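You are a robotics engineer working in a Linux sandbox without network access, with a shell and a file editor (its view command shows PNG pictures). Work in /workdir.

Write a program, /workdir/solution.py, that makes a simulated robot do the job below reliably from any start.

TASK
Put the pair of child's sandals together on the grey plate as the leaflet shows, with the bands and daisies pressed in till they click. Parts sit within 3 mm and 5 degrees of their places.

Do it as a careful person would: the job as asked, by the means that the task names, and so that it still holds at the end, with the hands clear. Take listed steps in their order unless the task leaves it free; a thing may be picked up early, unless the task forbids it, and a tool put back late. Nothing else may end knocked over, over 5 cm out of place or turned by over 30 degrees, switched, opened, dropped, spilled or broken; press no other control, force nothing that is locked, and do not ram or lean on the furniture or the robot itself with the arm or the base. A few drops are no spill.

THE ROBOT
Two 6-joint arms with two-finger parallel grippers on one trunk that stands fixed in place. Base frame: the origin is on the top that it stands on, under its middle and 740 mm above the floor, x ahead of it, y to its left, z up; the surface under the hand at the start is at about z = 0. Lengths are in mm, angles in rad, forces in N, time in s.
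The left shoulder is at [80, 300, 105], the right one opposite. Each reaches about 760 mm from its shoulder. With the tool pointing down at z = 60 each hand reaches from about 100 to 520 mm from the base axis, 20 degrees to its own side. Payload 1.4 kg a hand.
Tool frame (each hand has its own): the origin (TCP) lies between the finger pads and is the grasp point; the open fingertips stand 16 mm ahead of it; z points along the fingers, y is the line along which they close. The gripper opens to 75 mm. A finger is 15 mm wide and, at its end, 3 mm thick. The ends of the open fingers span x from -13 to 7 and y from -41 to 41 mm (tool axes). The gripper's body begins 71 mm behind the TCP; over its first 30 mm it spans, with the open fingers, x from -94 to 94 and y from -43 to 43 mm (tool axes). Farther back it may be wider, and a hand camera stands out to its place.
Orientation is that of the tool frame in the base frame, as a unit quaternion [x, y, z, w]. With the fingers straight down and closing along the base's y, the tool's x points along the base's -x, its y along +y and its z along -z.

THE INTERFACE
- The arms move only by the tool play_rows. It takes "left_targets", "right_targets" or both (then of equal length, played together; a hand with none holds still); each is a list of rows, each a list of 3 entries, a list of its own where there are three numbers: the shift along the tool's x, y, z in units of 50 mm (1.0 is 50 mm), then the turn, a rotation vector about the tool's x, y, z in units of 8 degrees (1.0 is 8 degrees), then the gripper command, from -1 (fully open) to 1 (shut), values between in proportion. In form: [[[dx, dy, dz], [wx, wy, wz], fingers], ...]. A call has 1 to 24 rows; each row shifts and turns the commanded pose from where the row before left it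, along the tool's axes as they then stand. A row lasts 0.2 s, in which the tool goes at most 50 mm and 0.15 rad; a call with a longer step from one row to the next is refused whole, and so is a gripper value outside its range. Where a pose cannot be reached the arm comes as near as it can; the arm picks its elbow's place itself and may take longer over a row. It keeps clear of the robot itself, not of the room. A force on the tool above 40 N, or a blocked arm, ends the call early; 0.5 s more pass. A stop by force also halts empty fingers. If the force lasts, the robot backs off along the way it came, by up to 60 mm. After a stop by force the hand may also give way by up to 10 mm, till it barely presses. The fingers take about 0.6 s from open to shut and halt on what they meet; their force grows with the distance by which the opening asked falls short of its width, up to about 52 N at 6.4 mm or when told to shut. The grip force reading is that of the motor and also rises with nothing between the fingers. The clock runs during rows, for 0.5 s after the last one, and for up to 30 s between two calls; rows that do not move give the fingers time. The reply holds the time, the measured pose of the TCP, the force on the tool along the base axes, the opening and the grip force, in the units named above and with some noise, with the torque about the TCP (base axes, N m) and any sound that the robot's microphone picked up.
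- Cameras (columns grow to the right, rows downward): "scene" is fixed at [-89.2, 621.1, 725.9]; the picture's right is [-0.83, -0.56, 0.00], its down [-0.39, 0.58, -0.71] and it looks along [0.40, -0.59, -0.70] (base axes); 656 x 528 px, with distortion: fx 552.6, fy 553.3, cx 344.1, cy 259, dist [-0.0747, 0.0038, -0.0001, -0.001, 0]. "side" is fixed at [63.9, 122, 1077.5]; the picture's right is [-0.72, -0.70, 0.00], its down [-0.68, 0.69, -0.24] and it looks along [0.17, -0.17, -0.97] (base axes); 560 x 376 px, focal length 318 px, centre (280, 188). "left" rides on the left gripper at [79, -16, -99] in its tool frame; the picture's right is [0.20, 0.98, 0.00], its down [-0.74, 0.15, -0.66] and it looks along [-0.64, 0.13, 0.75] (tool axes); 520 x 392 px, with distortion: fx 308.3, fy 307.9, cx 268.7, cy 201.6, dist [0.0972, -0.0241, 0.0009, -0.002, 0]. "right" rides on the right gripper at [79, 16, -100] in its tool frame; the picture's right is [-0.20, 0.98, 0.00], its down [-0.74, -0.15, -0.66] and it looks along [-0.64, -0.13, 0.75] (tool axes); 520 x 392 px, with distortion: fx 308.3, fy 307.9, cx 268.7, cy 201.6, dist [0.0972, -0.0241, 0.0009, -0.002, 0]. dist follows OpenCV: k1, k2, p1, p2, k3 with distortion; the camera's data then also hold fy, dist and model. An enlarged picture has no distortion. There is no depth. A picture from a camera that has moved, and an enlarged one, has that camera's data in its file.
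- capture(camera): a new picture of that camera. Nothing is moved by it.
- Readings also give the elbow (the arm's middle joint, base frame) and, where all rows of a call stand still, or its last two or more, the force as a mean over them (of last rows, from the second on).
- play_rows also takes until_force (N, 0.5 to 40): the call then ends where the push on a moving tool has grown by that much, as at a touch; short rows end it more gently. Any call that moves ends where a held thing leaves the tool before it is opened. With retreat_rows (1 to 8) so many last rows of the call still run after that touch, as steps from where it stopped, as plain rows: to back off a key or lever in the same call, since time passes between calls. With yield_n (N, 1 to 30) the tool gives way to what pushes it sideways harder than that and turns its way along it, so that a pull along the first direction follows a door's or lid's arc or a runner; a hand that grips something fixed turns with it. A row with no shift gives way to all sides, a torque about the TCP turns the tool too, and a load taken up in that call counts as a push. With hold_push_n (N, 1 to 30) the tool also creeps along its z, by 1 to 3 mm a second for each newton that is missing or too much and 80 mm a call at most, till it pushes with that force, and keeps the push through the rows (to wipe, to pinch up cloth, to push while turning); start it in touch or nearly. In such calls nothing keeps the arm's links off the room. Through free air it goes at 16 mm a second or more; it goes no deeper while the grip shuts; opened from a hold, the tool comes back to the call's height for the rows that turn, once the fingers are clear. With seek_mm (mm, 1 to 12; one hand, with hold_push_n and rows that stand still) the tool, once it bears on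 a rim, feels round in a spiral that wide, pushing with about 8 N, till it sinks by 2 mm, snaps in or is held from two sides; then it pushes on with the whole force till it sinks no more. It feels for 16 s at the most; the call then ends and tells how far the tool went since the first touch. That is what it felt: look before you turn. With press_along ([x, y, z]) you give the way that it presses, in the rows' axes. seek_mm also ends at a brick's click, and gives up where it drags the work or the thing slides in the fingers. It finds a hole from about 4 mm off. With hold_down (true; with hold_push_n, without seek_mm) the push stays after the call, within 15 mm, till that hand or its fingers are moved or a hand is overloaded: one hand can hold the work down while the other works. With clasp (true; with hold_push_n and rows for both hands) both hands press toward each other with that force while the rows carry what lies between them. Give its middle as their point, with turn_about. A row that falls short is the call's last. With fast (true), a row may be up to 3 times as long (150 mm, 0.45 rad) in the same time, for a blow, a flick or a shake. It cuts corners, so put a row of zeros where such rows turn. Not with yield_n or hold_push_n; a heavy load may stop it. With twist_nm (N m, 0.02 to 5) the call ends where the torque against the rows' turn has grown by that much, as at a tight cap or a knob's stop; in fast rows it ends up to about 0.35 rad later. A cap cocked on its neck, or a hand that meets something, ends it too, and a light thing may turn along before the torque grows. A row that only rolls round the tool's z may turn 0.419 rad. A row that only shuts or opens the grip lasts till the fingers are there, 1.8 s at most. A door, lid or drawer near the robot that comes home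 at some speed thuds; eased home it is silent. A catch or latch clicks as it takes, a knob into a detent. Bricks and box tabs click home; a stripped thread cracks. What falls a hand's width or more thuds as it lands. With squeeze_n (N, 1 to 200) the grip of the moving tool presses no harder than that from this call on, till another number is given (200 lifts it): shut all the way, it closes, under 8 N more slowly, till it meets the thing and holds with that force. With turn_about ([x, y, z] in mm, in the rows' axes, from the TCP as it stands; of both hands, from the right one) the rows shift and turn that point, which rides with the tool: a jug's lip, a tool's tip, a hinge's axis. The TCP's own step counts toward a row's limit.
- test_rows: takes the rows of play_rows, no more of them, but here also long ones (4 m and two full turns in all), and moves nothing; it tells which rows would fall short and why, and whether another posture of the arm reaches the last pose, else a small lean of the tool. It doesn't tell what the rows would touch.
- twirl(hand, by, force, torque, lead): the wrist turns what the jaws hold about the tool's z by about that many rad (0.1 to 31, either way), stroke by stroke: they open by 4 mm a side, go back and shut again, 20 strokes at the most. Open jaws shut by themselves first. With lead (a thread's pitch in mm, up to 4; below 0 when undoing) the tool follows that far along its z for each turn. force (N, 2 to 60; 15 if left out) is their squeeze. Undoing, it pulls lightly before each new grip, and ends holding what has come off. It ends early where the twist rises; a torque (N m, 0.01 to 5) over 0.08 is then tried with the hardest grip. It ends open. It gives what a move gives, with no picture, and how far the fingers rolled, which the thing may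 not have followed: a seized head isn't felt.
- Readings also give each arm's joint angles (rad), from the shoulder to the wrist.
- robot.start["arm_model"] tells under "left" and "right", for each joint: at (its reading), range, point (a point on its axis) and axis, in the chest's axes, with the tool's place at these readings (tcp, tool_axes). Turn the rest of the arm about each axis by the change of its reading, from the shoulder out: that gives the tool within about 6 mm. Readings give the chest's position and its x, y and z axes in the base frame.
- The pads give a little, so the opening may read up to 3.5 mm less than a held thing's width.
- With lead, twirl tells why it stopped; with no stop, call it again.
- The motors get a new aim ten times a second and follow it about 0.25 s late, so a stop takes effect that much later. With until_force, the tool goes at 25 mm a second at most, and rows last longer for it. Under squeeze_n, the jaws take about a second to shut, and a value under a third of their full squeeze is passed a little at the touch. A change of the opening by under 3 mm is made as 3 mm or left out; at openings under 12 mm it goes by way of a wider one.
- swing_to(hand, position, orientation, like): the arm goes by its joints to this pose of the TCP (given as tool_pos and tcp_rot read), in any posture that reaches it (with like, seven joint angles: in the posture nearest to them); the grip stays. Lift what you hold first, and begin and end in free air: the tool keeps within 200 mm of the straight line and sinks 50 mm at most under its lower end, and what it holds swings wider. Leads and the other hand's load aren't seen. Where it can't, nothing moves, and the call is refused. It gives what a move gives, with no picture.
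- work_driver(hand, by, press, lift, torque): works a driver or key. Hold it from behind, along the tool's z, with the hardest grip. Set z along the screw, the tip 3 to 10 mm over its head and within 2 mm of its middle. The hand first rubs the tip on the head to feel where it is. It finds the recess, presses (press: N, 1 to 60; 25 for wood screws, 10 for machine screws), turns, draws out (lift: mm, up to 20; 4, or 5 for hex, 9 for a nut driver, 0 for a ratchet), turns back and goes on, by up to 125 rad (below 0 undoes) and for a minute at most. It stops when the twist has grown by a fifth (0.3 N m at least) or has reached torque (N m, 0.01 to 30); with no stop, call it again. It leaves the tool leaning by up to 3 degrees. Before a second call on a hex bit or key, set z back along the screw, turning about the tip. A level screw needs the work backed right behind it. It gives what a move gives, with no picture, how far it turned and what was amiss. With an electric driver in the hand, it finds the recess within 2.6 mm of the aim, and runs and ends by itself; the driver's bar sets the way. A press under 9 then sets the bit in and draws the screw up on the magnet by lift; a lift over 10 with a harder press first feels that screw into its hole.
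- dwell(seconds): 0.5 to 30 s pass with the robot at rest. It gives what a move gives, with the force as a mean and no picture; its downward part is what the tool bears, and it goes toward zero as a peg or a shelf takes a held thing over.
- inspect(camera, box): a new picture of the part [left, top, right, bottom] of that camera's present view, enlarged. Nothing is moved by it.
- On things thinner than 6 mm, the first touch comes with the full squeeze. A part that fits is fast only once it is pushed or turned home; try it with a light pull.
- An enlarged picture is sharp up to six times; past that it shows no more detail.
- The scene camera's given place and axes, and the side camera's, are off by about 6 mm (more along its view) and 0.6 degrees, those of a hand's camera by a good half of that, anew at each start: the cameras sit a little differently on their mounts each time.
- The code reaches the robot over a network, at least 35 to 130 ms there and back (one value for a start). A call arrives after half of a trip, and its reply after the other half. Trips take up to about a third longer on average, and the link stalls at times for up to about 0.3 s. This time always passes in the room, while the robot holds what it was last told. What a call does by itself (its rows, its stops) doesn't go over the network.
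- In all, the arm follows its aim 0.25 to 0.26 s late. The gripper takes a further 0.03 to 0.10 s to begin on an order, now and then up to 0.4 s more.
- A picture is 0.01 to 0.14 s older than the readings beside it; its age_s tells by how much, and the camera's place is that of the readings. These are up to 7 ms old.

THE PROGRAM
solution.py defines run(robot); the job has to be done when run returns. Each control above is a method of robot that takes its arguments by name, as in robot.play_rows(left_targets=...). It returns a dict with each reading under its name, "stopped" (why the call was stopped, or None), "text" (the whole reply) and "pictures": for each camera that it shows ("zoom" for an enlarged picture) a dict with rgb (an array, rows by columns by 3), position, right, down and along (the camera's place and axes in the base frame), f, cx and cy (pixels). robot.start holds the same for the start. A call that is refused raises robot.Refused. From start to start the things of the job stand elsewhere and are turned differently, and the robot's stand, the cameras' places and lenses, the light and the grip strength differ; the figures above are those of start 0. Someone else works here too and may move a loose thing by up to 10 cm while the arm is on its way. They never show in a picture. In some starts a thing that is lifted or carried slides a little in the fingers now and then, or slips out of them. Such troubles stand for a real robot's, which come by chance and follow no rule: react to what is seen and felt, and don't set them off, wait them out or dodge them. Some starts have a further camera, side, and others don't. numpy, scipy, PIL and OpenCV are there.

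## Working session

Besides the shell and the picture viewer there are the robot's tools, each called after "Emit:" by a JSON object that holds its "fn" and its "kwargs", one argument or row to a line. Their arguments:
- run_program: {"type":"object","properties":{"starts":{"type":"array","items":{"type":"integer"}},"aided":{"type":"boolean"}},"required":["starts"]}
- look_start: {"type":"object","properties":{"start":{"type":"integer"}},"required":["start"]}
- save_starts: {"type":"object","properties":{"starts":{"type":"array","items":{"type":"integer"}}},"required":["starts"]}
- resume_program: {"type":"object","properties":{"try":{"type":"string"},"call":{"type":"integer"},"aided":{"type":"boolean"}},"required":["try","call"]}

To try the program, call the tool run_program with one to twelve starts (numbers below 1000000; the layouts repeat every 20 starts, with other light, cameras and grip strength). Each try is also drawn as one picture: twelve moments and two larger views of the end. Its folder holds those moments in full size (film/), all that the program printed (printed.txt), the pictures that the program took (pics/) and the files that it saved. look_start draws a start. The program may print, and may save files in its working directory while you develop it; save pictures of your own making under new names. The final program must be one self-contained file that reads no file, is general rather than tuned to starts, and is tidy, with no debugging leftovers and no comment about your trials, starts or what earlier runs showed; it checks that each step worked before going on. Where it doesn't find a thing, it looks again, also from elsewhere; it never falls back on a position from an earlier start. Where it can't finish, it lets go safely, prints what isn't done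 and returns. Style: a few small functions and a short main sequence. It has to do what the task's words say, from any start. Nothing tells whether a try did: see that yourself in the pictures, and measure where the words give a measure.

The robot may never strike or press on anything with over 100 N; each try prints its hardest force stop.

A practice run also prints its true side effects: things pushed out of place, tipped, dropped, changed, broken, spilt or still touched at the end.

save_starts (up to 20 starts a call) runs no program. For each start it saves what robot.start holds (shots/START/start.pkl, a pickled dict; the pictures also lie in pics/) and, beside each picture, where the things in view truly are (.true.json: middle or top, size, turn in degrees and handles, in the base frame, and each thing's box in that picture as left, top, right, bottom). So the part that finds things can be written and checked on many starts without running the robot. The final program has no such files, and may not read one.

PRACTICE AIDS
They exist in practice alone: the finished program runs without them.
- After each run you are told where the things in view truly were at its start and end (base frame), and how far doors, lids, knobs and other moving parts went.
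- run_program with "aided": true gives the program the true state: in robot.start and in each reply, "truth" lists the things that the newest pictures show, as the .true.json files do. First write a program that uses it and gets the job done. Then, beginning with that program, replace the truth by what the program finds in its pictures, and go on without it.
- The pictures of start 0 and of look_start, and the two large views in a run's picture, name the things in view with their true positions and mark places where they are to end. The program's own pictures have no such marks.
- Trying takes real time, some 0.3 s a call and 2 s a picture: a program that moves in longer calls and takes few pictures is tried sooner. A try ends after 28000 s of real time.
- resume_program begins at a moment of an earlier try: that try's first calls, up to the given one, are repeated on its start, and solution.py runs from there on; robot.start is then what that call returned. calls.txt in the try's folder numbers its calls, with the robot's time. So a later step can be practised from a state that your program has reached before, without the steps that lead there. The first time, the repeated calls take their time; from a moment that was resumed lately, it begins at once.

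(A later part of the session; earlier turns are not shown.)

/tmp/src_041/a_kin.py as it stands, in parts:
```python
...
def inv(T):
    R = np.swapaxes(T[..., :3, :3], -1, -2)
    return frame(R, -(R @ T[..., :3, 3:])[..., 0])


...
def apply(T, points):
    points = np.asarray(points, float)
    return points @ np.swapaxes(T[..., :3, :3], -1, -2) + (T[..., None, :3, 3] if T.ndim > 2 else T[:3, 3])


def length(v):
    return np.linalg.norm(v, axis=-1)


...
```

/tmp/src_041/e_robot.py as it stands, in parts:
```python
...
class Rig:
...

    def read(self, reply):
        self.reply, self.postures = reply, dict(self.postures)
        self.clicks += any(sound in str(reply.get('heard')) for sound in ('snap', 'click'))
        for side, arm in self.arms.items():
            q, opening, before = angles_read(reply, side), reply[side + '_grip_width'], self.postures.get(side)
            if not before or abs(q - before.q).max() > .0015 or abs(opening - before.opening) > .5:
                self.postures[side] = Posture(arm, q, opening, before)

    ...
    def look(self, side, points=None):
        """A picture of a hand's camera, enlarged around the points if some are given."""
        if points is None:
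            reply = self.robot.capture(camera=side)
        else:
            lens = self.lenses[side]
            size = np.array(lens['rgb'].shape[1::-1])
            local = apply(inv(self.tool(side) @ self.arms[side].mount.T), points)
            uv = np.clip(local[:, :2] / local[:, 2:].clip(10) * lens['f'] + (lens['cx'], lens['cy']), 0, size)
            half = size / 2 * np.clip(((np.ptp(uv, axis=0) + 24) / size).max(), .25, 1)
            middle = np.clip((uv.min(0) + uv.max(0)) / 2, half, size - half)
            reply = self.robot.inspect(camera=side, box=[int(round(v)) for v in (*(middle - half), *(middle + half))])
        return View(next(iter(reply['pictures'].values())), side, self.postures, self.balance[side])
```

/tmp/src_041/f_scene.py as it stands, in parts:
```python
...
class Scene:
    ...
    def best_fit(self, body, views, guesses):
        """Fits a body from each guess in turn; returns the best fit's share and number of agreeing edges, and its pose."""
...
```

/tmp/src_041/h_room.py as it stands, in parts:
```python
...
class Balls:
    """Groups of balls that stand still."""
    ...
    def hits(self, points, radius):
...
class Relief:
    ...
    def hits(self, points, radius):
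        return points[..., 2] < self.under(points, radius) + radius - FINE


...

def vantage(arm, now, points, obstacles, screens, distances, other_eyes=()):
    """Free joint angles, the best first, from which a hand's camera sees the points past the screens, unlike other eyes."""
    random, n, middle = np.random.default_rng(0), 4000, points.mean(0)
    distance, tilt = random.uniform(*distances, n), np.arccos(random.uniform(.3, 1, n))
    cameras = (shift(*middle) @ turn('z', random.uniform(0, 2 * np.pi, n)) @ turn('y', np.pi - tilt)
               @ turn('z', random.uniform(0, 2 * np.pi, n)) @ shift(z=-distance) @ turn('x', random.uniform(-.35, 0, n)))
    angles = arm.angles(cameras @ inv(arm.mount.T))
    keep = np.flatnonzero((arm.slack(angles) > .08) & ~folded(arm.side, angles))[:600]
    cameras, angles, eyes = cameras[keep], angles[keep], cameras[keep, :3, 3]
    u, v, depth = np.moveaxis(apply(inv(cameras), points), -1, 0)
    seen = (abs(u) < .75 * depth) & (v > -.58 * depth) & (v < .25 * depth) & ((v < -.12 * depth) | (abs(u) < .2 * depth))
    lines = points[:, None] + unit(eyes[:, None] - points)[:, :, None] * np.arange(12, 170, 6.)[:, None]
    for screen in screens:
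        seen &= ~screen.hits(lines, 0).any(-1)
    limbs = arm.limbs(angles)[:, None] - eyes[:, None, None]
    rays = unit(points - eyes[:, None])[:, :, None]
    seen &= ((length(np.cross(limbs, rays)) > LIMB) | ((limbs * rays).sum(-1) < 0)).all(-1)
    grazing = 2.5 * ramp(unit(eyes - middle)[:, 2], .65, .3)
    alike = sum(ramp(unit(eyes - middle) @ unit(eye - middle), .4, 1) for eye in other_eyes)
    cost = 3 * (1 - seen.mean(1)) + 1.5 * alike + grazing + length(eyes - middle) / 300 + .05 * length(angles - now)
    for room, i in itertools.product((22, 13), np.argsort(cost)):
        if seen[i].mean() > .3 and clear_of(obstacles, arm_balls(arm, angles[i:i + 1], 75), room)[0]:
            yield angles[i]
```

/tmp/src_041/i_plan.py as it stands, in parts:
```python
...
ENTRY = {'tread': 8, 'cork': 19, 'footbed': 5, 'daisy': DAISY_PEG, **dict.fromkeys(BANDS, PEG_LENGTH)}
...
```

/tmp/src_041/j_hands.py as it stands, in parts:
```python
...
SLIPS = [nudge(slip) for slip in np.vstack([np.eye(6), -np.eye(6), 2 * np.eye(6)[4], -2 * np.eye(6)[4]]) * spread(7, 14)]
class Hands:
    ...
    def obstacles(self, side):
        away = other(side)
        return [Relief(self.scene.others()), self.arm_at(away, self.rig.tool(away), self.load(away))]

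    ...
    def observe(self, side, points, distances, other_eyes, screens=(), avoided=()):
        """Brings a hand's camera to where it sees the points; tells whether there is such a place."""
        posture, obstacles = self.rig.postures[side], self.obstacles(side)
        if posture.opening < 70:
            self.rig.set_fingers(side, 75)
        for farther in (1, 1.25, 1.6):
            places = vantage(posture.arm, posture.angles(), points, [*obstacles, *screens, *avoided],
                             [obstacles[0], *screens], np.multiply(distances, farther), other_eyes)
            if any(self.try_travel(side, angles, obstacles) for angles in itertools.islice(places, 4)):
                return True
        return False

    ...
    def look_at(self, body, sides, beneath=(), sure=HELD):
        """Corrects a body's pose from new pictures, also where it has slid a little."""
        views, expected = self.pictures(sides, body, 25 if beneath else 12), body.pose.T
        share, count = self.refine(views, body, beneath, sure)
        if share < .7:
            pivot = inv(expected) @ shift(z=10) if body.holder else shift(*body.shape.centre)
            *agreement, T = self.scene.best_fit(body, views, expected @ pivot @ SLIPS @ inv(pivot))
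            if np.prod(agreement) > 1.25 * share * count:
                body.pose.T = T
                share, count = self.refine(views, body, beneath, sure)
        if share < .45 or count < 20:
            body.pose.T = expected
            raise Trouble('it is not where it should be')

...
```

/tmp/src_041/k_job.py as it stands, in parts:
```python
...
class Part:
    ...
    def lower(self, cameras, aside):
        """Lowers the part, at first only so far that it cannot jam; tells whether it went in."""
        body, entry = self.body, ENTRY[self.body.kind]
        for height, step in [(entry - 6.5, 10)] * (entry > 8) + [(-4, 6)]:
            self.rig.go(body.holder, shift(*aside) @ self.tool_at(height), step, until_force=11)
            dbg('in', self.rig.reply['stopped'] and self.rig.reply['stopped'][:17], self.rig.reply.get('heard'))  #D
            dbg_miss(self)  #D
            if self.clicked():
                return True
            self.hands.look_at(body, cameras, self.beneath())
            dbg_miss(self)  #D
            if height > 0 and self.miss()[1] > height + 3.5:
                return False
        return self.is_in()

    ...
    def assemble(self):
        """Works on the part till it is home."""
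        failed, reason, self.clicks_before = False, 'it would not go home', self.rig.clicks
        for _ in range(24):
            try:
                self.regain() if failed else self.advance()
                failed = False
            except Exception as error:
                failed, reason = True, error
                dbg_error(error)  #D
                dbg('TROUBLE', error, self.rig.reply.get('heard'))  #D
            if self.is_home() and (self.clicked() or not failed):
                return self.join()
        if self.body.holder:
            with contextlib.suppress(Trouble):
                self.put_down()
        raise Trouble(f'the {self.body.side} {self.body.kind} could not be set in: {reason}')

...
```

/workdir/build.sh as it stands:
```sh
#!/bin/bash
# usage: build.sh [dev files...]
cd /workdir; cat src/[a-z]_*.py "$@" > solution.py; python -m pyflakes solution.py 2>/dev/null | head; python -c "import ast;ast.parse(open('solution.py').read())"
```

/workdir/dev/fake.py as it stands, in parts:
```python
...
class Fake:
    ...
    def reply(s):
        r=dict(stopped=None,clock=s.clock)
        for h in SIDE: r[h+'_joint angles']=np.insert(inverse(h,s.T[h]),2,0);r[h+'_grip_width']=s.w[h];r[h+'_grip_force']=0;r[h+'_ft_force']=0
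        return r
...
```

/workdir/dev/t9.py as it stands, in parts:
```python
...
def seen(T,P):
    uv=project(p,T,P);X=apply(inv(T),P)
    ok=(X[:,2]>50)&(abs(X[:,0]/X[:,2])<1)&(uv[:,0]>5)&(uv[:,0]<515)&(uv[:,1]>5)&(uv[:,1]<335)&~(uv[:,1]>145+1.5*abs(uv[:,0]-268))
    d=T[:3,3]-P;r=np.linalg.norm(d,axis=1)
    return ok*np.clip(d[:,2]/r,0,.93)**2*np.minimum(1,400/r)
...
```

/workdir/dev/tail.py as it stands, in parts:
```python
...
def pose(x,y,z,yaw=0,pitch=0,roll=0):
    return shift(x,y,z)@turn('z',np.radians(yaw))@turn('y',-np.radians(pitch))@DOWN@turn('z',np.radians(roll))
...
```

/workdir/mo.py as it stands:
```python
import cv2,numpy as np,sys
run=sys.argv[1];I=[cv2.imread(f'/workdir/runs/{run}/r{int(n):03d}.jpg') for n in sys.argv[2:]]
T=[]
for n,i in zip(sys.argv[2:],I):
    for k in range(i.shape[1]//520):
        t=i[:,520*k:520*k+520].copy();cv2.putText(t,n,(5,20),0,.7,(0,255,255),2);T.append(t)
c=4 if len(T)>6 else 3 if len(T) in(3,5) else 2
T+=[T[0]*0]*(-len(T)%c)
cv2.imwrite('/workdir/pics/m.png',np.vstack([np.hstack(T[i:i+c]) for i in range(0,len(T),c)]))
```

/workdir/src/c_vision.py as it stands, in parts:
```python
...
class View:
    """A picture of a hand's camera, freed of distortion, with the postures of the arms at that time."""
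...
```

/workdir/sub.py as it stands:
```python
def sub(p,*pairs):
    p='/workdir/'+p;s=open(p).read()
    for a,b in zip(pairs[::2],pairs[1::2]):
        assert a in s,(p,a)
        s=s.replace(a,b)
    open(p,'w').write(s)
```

```bash
cd /workdir; python - <<'E'
from sub import sub
sub('src/h_room.py','''def vantage(arm, now, points, obstacles, screens, distances, other_eyes=()):
    """Free joint angles, the best first, from which a hand's camera sees the points past the screens, unlike other eyes."""''',
'''def vantage(arm, now, points, obstacles, screens, backdrop, distances, other_eyes):
    """Free joint angles from which a hand's camera sees the points past the screens.

    The best come first: those that look from another side than the other eyes, and not against the backdrop."""''',
"""    cost = 3 * (1 - seen.mean(1)) + 1.5 * alike + grazing + length(eyes - middle) / 300 + .05 * length(angles - now)
""","""    seen_well = seen & ~backdrop.hits(points[:, None] + rays * np.arange(20, 400, 10.)[:, None], 0).any(-1)
    cost = 3 * (1 - seen_well.mean(1)) + 1.5 * alike + grazing + length(eyes - middle) / 300 + .05 * length(angles - now)
""")
sub('src/j_hands.py',"""        posture, obstacles = self.rig.postures[side], self.obstacles(side)
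        if posture.opening < 70:""","""        posture, obstacles, leaflet = self.rig.postures[side], self.obstacles(side), self.scene.bodies['leaflet', None]
        backdrop = Balls([(apply(leaflet.pose.T, leaflet.shape.cloud), 6)])
        if posture.opening < 70:""",
"""[obstacles[0], *screens], np.multiply""","""[obstacles[0], *screens], backdrop, np.multiply""",
"""            *agreement, T = self.scene.best_fit(body, views, expected @ pivot @ SLIPS @ inv(pivot))
            if np.prod(agreement) > 1.25 * share * count:
""","""            new_share, new_count, T = self.scene.best_fit(body, views, expected @ pivot @ SLIPS @ inv(pivot))
            if new_share > max(share + .1, .6) and new_count > count:
""")
sub('src/e_robot.py',"""        self.reply, self.postures = reply, dict(self.postures)
        self.clicks += any(sound in str(reply.get('heard')) for sound in ('snap', 'click'))
""","""        self.reply, self.postures = self.listen(reply), dict(self.postures)
""","""    def read(self, reply):""","""    def listen(self, reply):
        self.clicks += any(sound in str(reply.get('heard')) for sound in ('snap', 'click'))
        return reply

    def read(self, reply):""","""View(next(iter(reply['pictures'].values()))""","""View(next(iter(self.listen(reply)['pictures'].values()))""")
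sub('src/k_job.py',"""        body, entry = self.body, ENTRY[self.body.kind]
        for height, step in""","""        body, entry, self.clicks_before = self.body, ENTRY[self.body.kind], self.rig.clicks
        for height, step in""",
"""        failed, reason, self.clicks_before = False, 'it would not go home', self.rig.clicks
""","""        failed, reason = False, 'it would not go home'
""")
E
grep -n "clicks_before" src/*.py; grep -h -B1 -A1 HEARD runs/041_start1[45]/printed.txt | head -12 | cut -c1-150; head -3 runs/041_start5/calls.txt | cut -c1-300; grep -n "checkpoint" runs/041_start5/printed.txt runs/041_start10/printed.txt | tail -18
```

```text
src/k_job.py:16:        self.clicks_before, self.shunned, self.plan, self.turned, self.pressed = np.inf, [], None, np.eye(4), 0
src/k_job.py:36:        return self.body.kind not in SOLES and self.rig.clicks > self.clicks_before
src/k_job.py:110:        body, entry, self.clicks_before = self.body, ENTRY[self.body.kind], self.rig.clicks
[550] over [-1.23  0.8  -1.29  0.05  0.19 -0.12] [-0.3, 0.1, 1.2]
[551] HEARD snap
[551] press left [ 0.36 -0.38  1.  ] 10.1 20 stopped in row 13 snap [-2.02  1.03 -3.22 -1.06 -0.68  0.13] [-2.7, 2.9, 3.5]
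--
[613] over [ 0.95 -1.56  0.49 -0.08  0.05 -0.02] [-1.9, -3.4, -0.9]
[614] HEARD snap
[614] press right [0.19 0.44 1.  ] 9.2 20 stopped in row 15 snap [-0.4  -1.39 -3.78  1.02 -0.41  0.15] [-3.0, -3.6, 2.2]
--
[671] over [-1.08 -1.09 -1.11 -0.26  0.23 -0.  ] [-1.4, -0.4, -0.3]
[672] HEARD snap
[672] press right [0.2  0.32 1.  ] 9.2 20 stopped in row 14 snap [-2.46 -2.43 -3.19  0.56 -0.25  0.03] [-3.0, -3.8, 1.4]
--
1 3.1 s play_rows
2 3.9 s play_rows
3 5.3 s play_rows
runs/041_start5/printed.txt:370:== checkpoint 833 (9, 'middle', 'right') t=891
runs/041_start5/printed.txt:393:== checkpoint 878 (10, 'toe', 'left') t=944
runs/041_start5/printed.txt:437:== checkpoint 970 (11, 'toe', 'right') t=1044
runs/041_start5/printed.txt:481:== checkpoint 1065 (12, 'daisy', 'left') t=1163
runs/041_start10/printed.txt:2:== checkpoint 87 (0, 'tread', 'left') t=94
runs/041_start10/printed.txt:21:== checkpoint 126 (1, 'tread', 'right') t=160
runs/041_start10/printed.txt:49:== checkpoint 191 (2, 'cork', 'left') t=233
runs/041_start10/printed.txt:72:== checkpoint 236 (3, 'cork', 'right') t=276
runs/041_start10/printed.txt:96:== checkpoint 284 (4, 'footbed', 'left') t=324
runs/041_start10/printed.txt:126:== checkpoint 342 (5, 'footbed', 'right') t=377
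runs/041_start10/printed.txt:147:== checkpoint 385 (6, 'instep', 'left') t=420
runs/041_start10/printed.txt:184:== checkpoint 470 (7, 'instep', 'right') t=521
runs/041_start10/printed.txt:225:== checkpoint 563 (8, 'middle', 'left') t=631
runs/041_start10/printed.txt:256:== checkpoint 625 (9, 'middle', 'right') t=700
runs/041_start10/printed.txt:292:== checkpoint 691 (10, 'toe', 'left') t=774
runs/041_start10/printed.txt:336:== checkpoint 796 (11, 'toe', 'right') t=900
runs/041_start10/printed.txt:367:== checkpoint 858 (12, 'daisy', 'left') t=972
runs/041_start10/printed.txt:394:== checkpoint 916 (13, 'daisy', 'right') t=1046
```

```bash
cd /workdir; python - <<'E'
from sub import sub
sub('src/k_job.py',"""        failed, reason = False, 'it would not go home'
""","""        failed, reason, self.clicks_before = False, 'it would not go home', self.rig.clicks
""")
E
./build.sh dev/tail.py dev/devrun.py; echo '{"cp":["041_start5",1065]}' > dev/cfg.json
```

```text
(no output)
```

Emit:
{"fn": "resume_program", "kwargs": {
  "try": "041_start5",
  "call": 1065
}}

```text
start 5: the program ran to its end; ended at 1305 s after 120 calls; force stops 0; side effects: none; picture: runs/042_start5/film.png
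truly, at the start (base frame, mm): sandal assembly plate middle [267.0, -71.0, 8.0], turned -89.0 degrees; left sandal tread middle [188.0, 54.0, 25.0], turned 35.0 degrees; left cork platform middle [257.0, 211.0, 23.0], turned 1.0 degrees; left footbed middle [256.0, 311.0, 19.0], turned 1.0 degrees; right sandal tread middle [296.0, -215.0, 25.0], turned 7.0 degrees; right cork platform middle [274.0, -365.0, 23.0], turned 1.0 degrees; right footbed middle [275.0, -465.0, 19.0], turned 1.0 degrees; instep band middle [407.0, 365.0, 13.0], turned -132.0 degrees; middle band middle [436.0, 109.0, 32.0], turned 1.0 degrees; left toe band middle [545.0, 198.0, 8.0], turned 82.0 degrees; daisy stud middle [348.0, 69.0, 15.0], turned -19.0 degrees; instep band middle [463.0, -466.0, 20.0], turned -19.0 degrees; middle band middle [450.0, -258.0, 32.0], turned 1.0 degrees; right toe band middle [453.0, -415.0, 15.0], turned -40.0 degrees; daisy stud middle [394.0, -294.0, 15.0], turned 7.0 degrees; right sandal parts board middle [316.0, -365.0, 11.0], turned -89.0 degrees
truly, at the end (base frame, mm): sandal assembly plate middle [267.0, -71.0, 8.0], turned -89.0 degrees; left sandal tread middle [267.0, -22.0, 21.0], turned 1.0 degrees; left cork platform middle [268.0, -22.0, 21.0], turned 2.0 degrees; left footbed middle [267.0, -22.0, 31.0], turned 2.0 degrees; right sandal tread middle [267.0, -121.0, 21.0], turned 1.0 degrees; right cork platform middle [267.0, -120.0, 21.0], turned 1.0 degrees; right footbed middle [267.0, -121.0, 31.0], turned 1.0 degrees; instep band middle [261.0, -18.0, 51.0], turned -178.0 degrees; middle band middle [301.0, -20.0, 43.0], turned 2.0 degrees; left toe band middle [340.0, -22.0, 42.0], turned 2.0 degrees; daisy stud middle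 [340.0, -22.0, 64.0], turned -23.0 degrees; instep band middle [261.0, -124.0, 51.0], turned 1.0 degrees; middle band middle [301.0, -120.0, 43.0], turned -179.0 degrees; right toe band middle [340.0, -117.0, 42.0], turned 1.0 degrees; daisy stud middle [340.0, -117.0, 64.0], turned 151.0 degrees; duster middle [214.0, 455.0, 19.0], its own corners [[283.0, 500.0, 1.0], [262.0, 426.0, 18.0], [124.0, 404.0, 1.0], [127.0, 486.0, 11.0]], 24% lying open
.3 -0.1  0.3] 0.3
[1167]  refine 19 daisy 0.95/236 [-0.4, 0.0, 0.9, -0.1, 0.3, -0.0] | footbed 0.75/39 [-0.3, -0.0, 0.7, -0.1, -0.0, -0.1] | instep 0.00/0  | middle 0.90/159  | toe 0.97/148 
[1167]    miss [ 0.2 -0.2  0.8  0.   0.1  0.4] 0.2
[1174]  refine 20 daisy 0.94/117 [0.6, -0.0, 0.3, 0.6, -0.0, 0.0] | footbed 0.92/36 [0.3, -0.4, -0.2, -0.1, 0.1, 0.3] | instep 0.00/0  | middle 0.95/82  | toe 1.00/40 
[1177]  refine 21 daisy 0.97/125 [-0.2, -0.2, -0.2, -0.0, -0.1, -0.1] | footbed 0.73/27 [-0.1, 0.1, -0.1, -0.1, 0.0, -0.1] | instep 0.00/0  | middle 0.93/78  | toe 1.00/36 
[1179] over [ 0.16 -0.4  -0.09 -0.11  0.03  0.05] [0.6, 0.7, 0.4]
[1180] HEARD snap
[1180] press right [0.34 0.2  1.  ] 0.0 20 stopped in row 14 snap [-0.99 -1.64 -2.72  0.61 -1.57  0.11] [-3.5, -2.0, 1.7]
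[1183]  refine 22 daisy 0.98/122 [0.6, -1.7, -1.0, 0.0, -0.1, -0.3] | footbed 0.90/38 [1.0, -1.6, 0.2, -0.1, 0.1, -0.4] | instep 0.00/0  | middle 0.94/79  | toe 0.95/35 
[1183]    miss [-0.  -0.  -0.1  0.1 -0.9  0.2] 0.1
.                                                                                                                                                                                                                                                                                                                                                                                                                                                                                                                                                                                                                                                                                                                                                                                                                                                                                                                                                                                                                                                                                                                                                                                                                                                                                                                                                                                                                                                                                                          
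clicks 8 troubles 0 errors 0 heard []
```

```bash
cd /workdir; grep -E "refine|miss|in |press" runs/042_start5/printed.txt | cut -c1-120 | head -50; python mo.py 042_start5 4 6 15 17; echo '{"cp":["041_start10",858]}' > dev/cfg.json
```

```text
[1069]  refine 1 daisy 0.99/118 [1.0, 0.1, 0.0, -1.1, 1.4, 0.0]
[1072]  refine 2 daisy 0.99/118 [0.3, -1.0, -0.1, -0.1, 0.3, -0.1]
[1074] closed in [ 1.08  0.46  0.47  0.21  0.02 -0.07] None
[1079]  refine 3 daisy 0.75/60 [-0.5, 0.1, 0.4, 1.0, -0.1, 0.1]
[1086]  refine 4 daisy 0.70/60 [-0.6, 0.3, -0.7, 0.4, 0.2, -0.4] | footbed 0.89/16 [-0.1, 2.1, -1.4, 0.4, -0.3, 0.5] | i
[1086]    miss [-1.5  1.  28.7 -0.1  1.1 -0.3] 1.9
[1090]  refine 5 daisy 0.84/80 [0.3, -0.2, 0.2, -0.2, 0.2, 0.3] | footbed 0.95/19 [-0.2, 0.9, -0.3, -0.0, -0.3, 0.1] | i
[1090]    miss [ 0.7  0.5 13.9  0.   0.6  0.1] 0.8
[1094]  refine 6 daisy 0.85/80 [-0.0, 0.1, -0.1, 0.1, -0.1, -0.0] | footbed 0.78/18 [0.4, 0.2, -0.1, 0.0, -0.1, 0.0] | i
[1094]    miss [ 1.2 -0.6  8.9  0.1 -0.3  0. ] 1.4
[1096]    miss [-1.6 -1.6  6.5 -0.3  0.2  0.2] 2.3
[1098]    miss [ 0.7 -0.9  9.2  0.1  0.1 -0.1] 1.2
[1100]    miss [ 1.3  0.   9.3 -0.   0.   0. ] 1.3
[1104] in None None
[1104]    miss [ 1.2 -0.5 -0.2 -0.4 -0.6 -0.1] 1.4
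[1106]  refine 7 daisy 0.81/79 [-0.5, 0.6, 0.3, -0.2, -0.0, 0.1] | footbed 0.58/18 [0.4, 0.1, -0.6, 0.1, 0.1, 0.0] | ins
[1106]    miss [ 0.3  0.1  0.7 -0.7 -0.7  0. ] 0.4
[1111]  refine 8 daisy 0.94/237 [-0.6, 0.0, 1.0, 0.5, 0.7, 4.3] | footbed 0.70/28 [-0.3, -0.1, 0.7, -0.0, 0.1, 0.2] | in
[1111]    miss [ 0.1  0.1  1.1 -0.2 -0.1  4.2] 0.1
[1118]  refine 9 daisy 0.94/117 [0.6, -0.7, -0.2, 0.5, 0.2, -0.0] | footbed 0.89/32 [0.2, -0.6, 0.5, 0.1, 0.4, -0.1] | i
[1121]  refine 10 daisy 0.97/120 [-0.1, -0.5, 0.0, -0.0, -0.0, 0.0] | footbed 0.88/30 [-0.3, -0.7, 0.2, 0.0, 0.2, -0.1] 
[1124] press right [0.28 0.25 1.  ] 0.0 20 stopped in row 15 snap [-0.61 -1.23 -1.6   0.92 -0.75 -0.03] [-3.8, -2.6, 2.2
[1127]  refine 11 daisy 0.95/117 [-0.2, 0.0, -0.7, -0.1, -0.2, 0.3] | footbed 0.94/33 [0.1, 0.0, 0.2, -0.0, 0.1, 0.3] | 
[1127]    miss [-0.3  0.2  0.   0.1 -0.9  4.5] 0.2
[1131]  refine 12 daisy 0.99/118 [-0.0, 0.5, 0.6, 0.2, 1.2, 0.5]
[1134]  refine 13 daisy 0.96/114 [-0.1, 0.1, -0.4, -0.0, 0.1, -0.1]
[1138] closed in [-0.39  0.06  0.17 -0.    0.11 -0.03] None
[1143]  refine 14 daisy 0.76/62 [0.5, -0.2, 0.4, 0.5, -0.9, -0.0]
[1149]  refine 15 daisy 0.83/96 [-1.2, 1.6, -0.3, -0.1, -0.1, -0.1] | footbed 0.92/36 [-1.9, 2.0, 0.0, 0.0, -0.4, -1.3] 
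[1149]    miss [ 1.1 -1.8 28.7  0.2  0.4  1. ] 2.1
[1153]  refine 16 daisy 0.84/84 [-0.8, 1.5, -0.2, 0.5, 0.4, 0.2] | footbed 1.00/39 [-0.2, 0.6, -0.6, 0.0, -0.2, 0.3] | i
[1153]    miss [-0.5 -0.9 14.3  0.6 -0.4 -0.1] 1.0
[1157]  refine 17 daisy 0.85/85 [-0.0, 0.3, 0.1, 0.3, 0.1, 0.1] | footbed 0.97/38 [-0.2, 0.6, -0.2, 0.1, 0.0, 0.0] | ins
[1157]    miss [-0.4 -1.5  9.3  0.   0.   0. ] 1.6
[1160] in stopped in row 3  None
[1160]    miss [-0.7 -1.2  0.5 -0.4  0.3  0.1] 1.4
[1162]  refine 18 daisy 0.85/85 [-0.1, 1.2, -0.0, 0.5, -0.1, 0.3] | footbed 0.67/29 [0.3, 0.1, -0.0, 0.1, 0.0, 0.0] | in
[1162]    miss [ 0.1 -0.3  0.6 -0.3 -0.1  0.3] 0.3
[1167]  refine 19 daisy 0.95/236 [-0.4, 0.0, 0.9, -0.1, 0.3, -0.0] | footbed 0.75/39 [-0.3, -0.0, 0.7, -0.1, -0.0, -0.1]
[1167]    miss [ 0.2 -0.2  0.8  0.   0.1  0.4] 0.2
[1174]  refine 20 daisy 0.94/117 [0.6, -0.0, 0.3, 0.6, -0.0, 0.0] | footbed 0.92/36 [0.3, -0.4, -0.2, -0.1, 0.1, 0.3] | 
[1177]  refine 21 daisy 0.97/125 [-0.2, -0.2, -0.2, -0.0, -0.1, -0.1] | footbed 0.73/27 [-0.1, 0.1, -0.1, -0.1, 0.0, -0.
[1180] press right [0.34 0.2  1.  ] 0.0 20 stopped in row 14 snap [-0.99 -1.64 -2.72  0.61 -1.57  0.11] [-3.5, -2.0, 1.7
[1183]  refine 22 daisy 0.98/122 [0.6, -1.7, -1.0, 0.0, -0.1, -0.3] | footbed 0.90/38 [1.0, -1.6, 0.2, -0.1, 0.1, -0.4] 
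[1183]    miss [-0.  -0.  -0.1  0.1 -0.9  0.2] 0.1
```

View /workdir/pics/m.png

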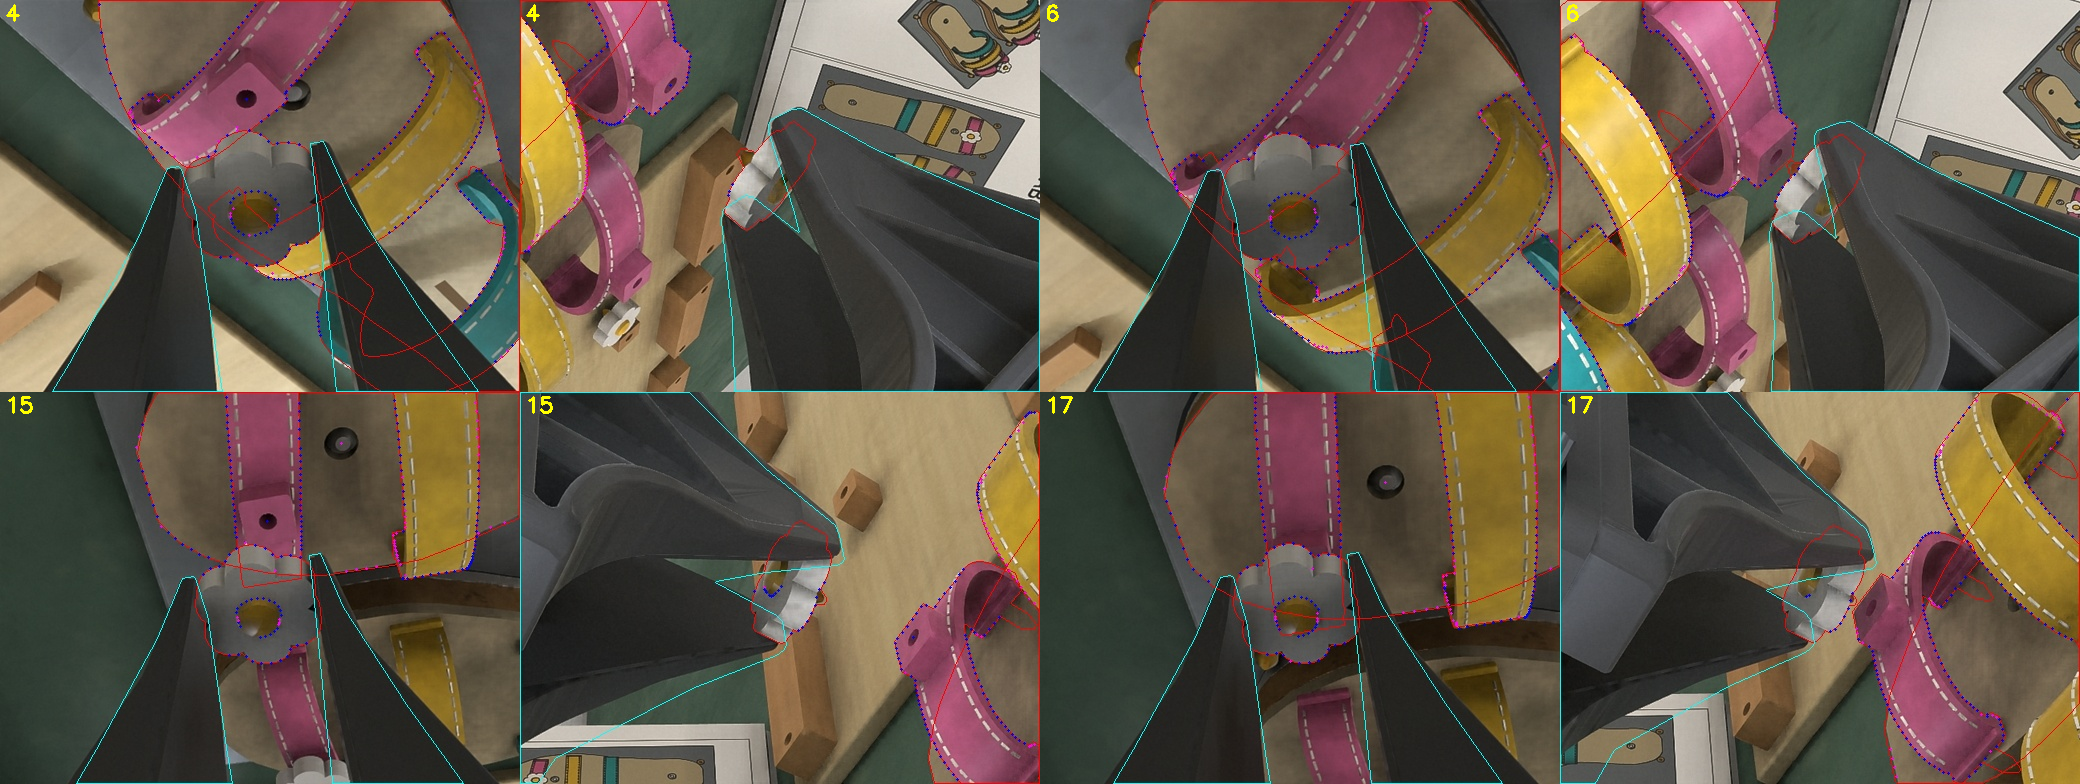

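Emit:
{"fn": "resume_program", "kwargs": {
  "try": "041_start10",
  "call": 858
}}

```text
start 10: the program ran to its end; ended at 1128 s after 148 calls; force stops 0; side effects: none; picture: runs/043_start10/film.png
truly, at the start (base frame, mm): sandal assembly plate middle [330.0, -75.0, 8.0], turned -90.0 degrees; left sandal tread middle [275.0, 54.0, 26.0], turned 42.0 degrees; left cork platform middle [323.0, 207.0, 23.0], turned 0.0 degrees; left footbed middle [323.0, 307.0, 19.0], turned 0.0 degrees; right sandal tread middle [269.0, -236.0, 26.0], turned -179.0 degrees; right cork platform middle [317.0, -365.0, 23.0], turned 3.0 degrees; right footbed middle [322.0, -465.0, 19.0], turned 3.0 degrees; instep band middle [478.0, 372.0, 13.0], turned -114.0 degrees; middle band middle [501.0, 103.0, 32.0], turned 0.0 degrees; left toe band middle [546.0, 220.0, 25.0], turned 86.0 degrees; daisy stud middle [462.0, 93.0, 15.0], turned -29.0 degrees; instep band middle [553.0, -469.0, 8.0], turned -166.0 degrees; middle band middle [490.0, -252.0, 32.0], turned 3.0 degrees; right toe band middle [495.0, -362.0, 31.0], turned 3.0 degrees; daisy stud middle [453.0, -300.0, 17.0], turned -92.0 degrees; right sandal parts board middle [359.0, -363.0, 11.0], turned -87.0 degrees
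truly, at the end (base frame, mm): sandal assembly plate middle [330.0, -75.0, 8.0], turned -90.0 degrees; left sandal tread middle [330.0, -25.0, 21.0], turned 0.0 degrees; left cork platform middle [329.0, -24.0, 21.0], turned 0.0 degrees; left footbed middle [330.0, -25.0, 31.0], turned 0.0 degrees; right sandal tread middle [330.0, -123.0, 21.0], turned 0.0 degrees; right cork platform middle [330.0, -123.0, 21.0], turned 0.0 degrees; right footbed middle [330.0, -123.0, 31.0], turned 0.0 degrees; instep band middle [323.0, -20.0, 51.0], turned 0.0 degrees; middle band middle [363.0, -24.0, 43.0], turned 0.0 degrees; left toe band middle [402.0, -26.0, 42.0], turned 1.0 degrees; daisy stud middle [402.0, -26.0, 64.0], turned -29.0 degrees; instep band middle [324.0, -126.0, 51.0], turned 179.0 degrees; middle band middle [364.0, -123.0, 43.0], turned 0.0 degrees; right toe band middle [403.0, -121.0, 42.0], turned -180.0 degrees; daisy stud middle [403.0, -121.0, 64.0], turned -90.0 degrees; duster middle [264.0, 455.0, 19.0], its own corners [[333.0, 500.0, 1.0], [312.0, 426.0, 18.0], [174.0, 404.0, 1.0], [177.0, 486.0, 11.0]], 24% lying open
 -0.4  1.9 -0.2 -0.3  0.2] 0.9
[988]  refine 25 daisy 1.00/109 [-0.1, -0.1, 0.3, -0.4, 0.3, 0.1] | footbed 0.93/27 [0.2, -0.2, 0.1, -0.1, -0.1, -0.0] | instep 0.88/59  | middle 0.93/162  | toe 0.97/119 
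[988]    miss [ 0.7 -0.2  1.9  0.1  0.1  0.4] 0.7
[995]  refine 26 daisy 0.95/122 [-0.6, 0.0, -0.0, 0.3, -0.2, 0.5] | footbed 1.00/40 [-0.9, 0.2, 0.4, 0.0, 0.3, 0.6] | instep 0.00/0  | middle 0.98/84  | toe 1.00/36 
[998]  refine 27 daisy 0.95/116 [0.2, 0.2, 0.1, 0.1, 0.0, 0.1] | footbed 0.98/40 [0.3, 0.4, 0.2, 0.0, -0.0, -0.1] | instep 0.00/0  | middle 0.95/81  | toe 1.00/37 
[1000] over [ 0.34  0.61  0.6   0.21 -0.02  0.17] [1.8, 1.0, 1.2]
[1001] HEARD snap
[1001] press right [0.31 0.22 1.  ] 0.0 20 stopped in row 16 snap [-1.36 -1.09 -3.21  0.75 -1.17  0.18] [-4.6, -1.7, 1.3]
[1004]  refine 28 daisy 0.95/121 [-0.5, -0.8, -1.1, 0.1, 0.0, -0.0] | footbed 0.97/39 [-0.3, -0.6, 0.1, 0.0, 0.1, -0.1] | instep 0.00/0  | middle 0.99/85  | toe 1.00/36 
[1004]    miss [-0.5 -0.2  0.7 -0.1 -0.4  0.4] 0.5
.                                                                                                                                                                                                                                                                                                                                                                                                                                                                                                                                                                                                                                                                                                                                                                                                                                                                                                                                                                                                                                                                                                                                                                                                                                                                                                                                                                                                                                                                                                          
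clicks 8 troubles 0 errors 0 heard []
```

```bash
cd /workdir; sed -n '/checkpoint.*13, .daisy/,$p' runs/043_start10/printed.txt | cut -c1-150 | head -48; python mo.py 043_start10 16 17 19 21 23 24
```

```text
== checkpoint 946 (13, 'daisy', 'right') t=1064
[947] pick daisy right right [0. 0. 3.] 22.9 tilt 8.0 at [ 451. -298.   16.   10.   42.   50.] skew [0. 0. 0.] cost 0.0
[951]  refine 18 daisy 0.73/76 [1.1, 0.0, 0.6, 2.6, 2.1, -1.3]
[954]  refine 19 daisy 0.73/76 [-0.3, -1.1, -0.3, 0.1, 0.2, -0.4]
[956]   closing [-1.74  0.36 -0.57 -0.16  0.08  0.03]
[958] closed in [-0.53 -1.04 -0.38  0.08  0.3  -0.27] None
[960] grip right width 22.8 for 22.9 force 26.8
[963]  refine 20 daisy 0.66/38 [0.5, 0.5, 0.6, 1.5, -0.2, 2.0]
[970]  refine 21 daisy 0.84/65 [1.8, -0.1, 0.4, -0.2, 0.2, -1.6] | footbed 0.95/19 [-0.4, 1.0, -1.4, 0.1, 0.1, 0.3] | instep 0.83/53  | middle 0.95/80
[970]    miss [-2.2  0.8 29.2  0.4  0.9 -1.5] 2.5
[974]  refine 22 daisy 0.86/60 [-0.0, -0.3, 0.9, -0.3, -0.0, -0.3] | footbed 0.94/16 [0.1, 0.1, -0.5, 0.0, -0.2, -0.2] | instep 0.72/38  | middle 0.91
[974]    miss [-0.1  0.6 16.7  0.2  0.3 -0.1] 0.6
[978]  refine 23 daisy 0.84/56 [-0.4, 0.4, 0.9, -0.4, 0.5, -0.1] | footbed 1.00/17 [-0.1, -0.2, -0.1, -0.0, -0.2, -0.1] | instep 0.79/34  | middle 0.9
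[978]    miss [ 0.8 -0.9 10.3  0.6  0.9 -0.3] 1.1
[981] in stopped in row 3  None
[981]    miss [ 2.1 -0.3  1.6 -0.1 -0.5  0.2] 2.1
[983]  refine 24 daisy 0.81/54 [0.2, -0.7, 0.0, -0.0, -0.0, -0.0] | footbed 0.95/21 [0.8, 0.6, -0.3, 0.1, -0.1, -0.0] | instep 0.91/43  | middle 0.80/
[983]    miss [ 0.8 -0.4  1.9 -0.2 -0.3  0.2] 0.9
[988]  refine 25 daisy 1.00/109 [-0.1, -0.1, 0.3, -0.4, 0.3, 0.1] | footbed 0.93/27 [0.2, -0.2, 0.1, -0.1, -0.1, -0.0] | instep 0.88/59  | middle 0.93
[988]    miss [ 0.7 -0.2  1.9  0.1  0.1  0.4] 0.7
[995]  refine 26 daisy 0.95/122 [-0.6, 0.0, -0.0, 0.3, -0.2, 0.5] | footbed 1.00/40 [-0.9, 0.2, 0.4, 0.0, 0.3, 0.6] | instep 0.00/0  | middle 0.98/84 
[998]  refine 27 daisy 0.95/116 [0.2, 0.2, 0.1, 0.1, 0.0, 0.1] | footbed 0.98/40 [0.3, 0.4, 0.2, 0.0, -0.0, -0.1] | instep 0.00/0  | middle 0.95/81  |
[1000] over [ 0.34  0.61  0.6   0.21 -0.02  0.17] [1.8, 1.0, 1.2]
[1001] HEARD snap
[1001] press right [0.31 0.22 1.  ] 0.0 20 stopped in row 16 snap [-1.36 -1.09 -3.21  0.75 -1.17  0.18] [-4.6, -1.7, 1.3]
[1004]  refine 28 daisy 0.95/121 [-0.5, -0.8, -1.1, 0.1, 0.0, -0.0] | footbed 0.97/39 [-0.3, -0.6, 0.1, 0.0, 0.1, -0.1] | instep 0.00/0  | middle 0.99
[1004]    miss [-0.5 -0.2  0.7 -0.1 -0.4  0.4] 0.5
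.                                                                                                                                                     
clicks 8 troubles 0 errors 0 heard []
```

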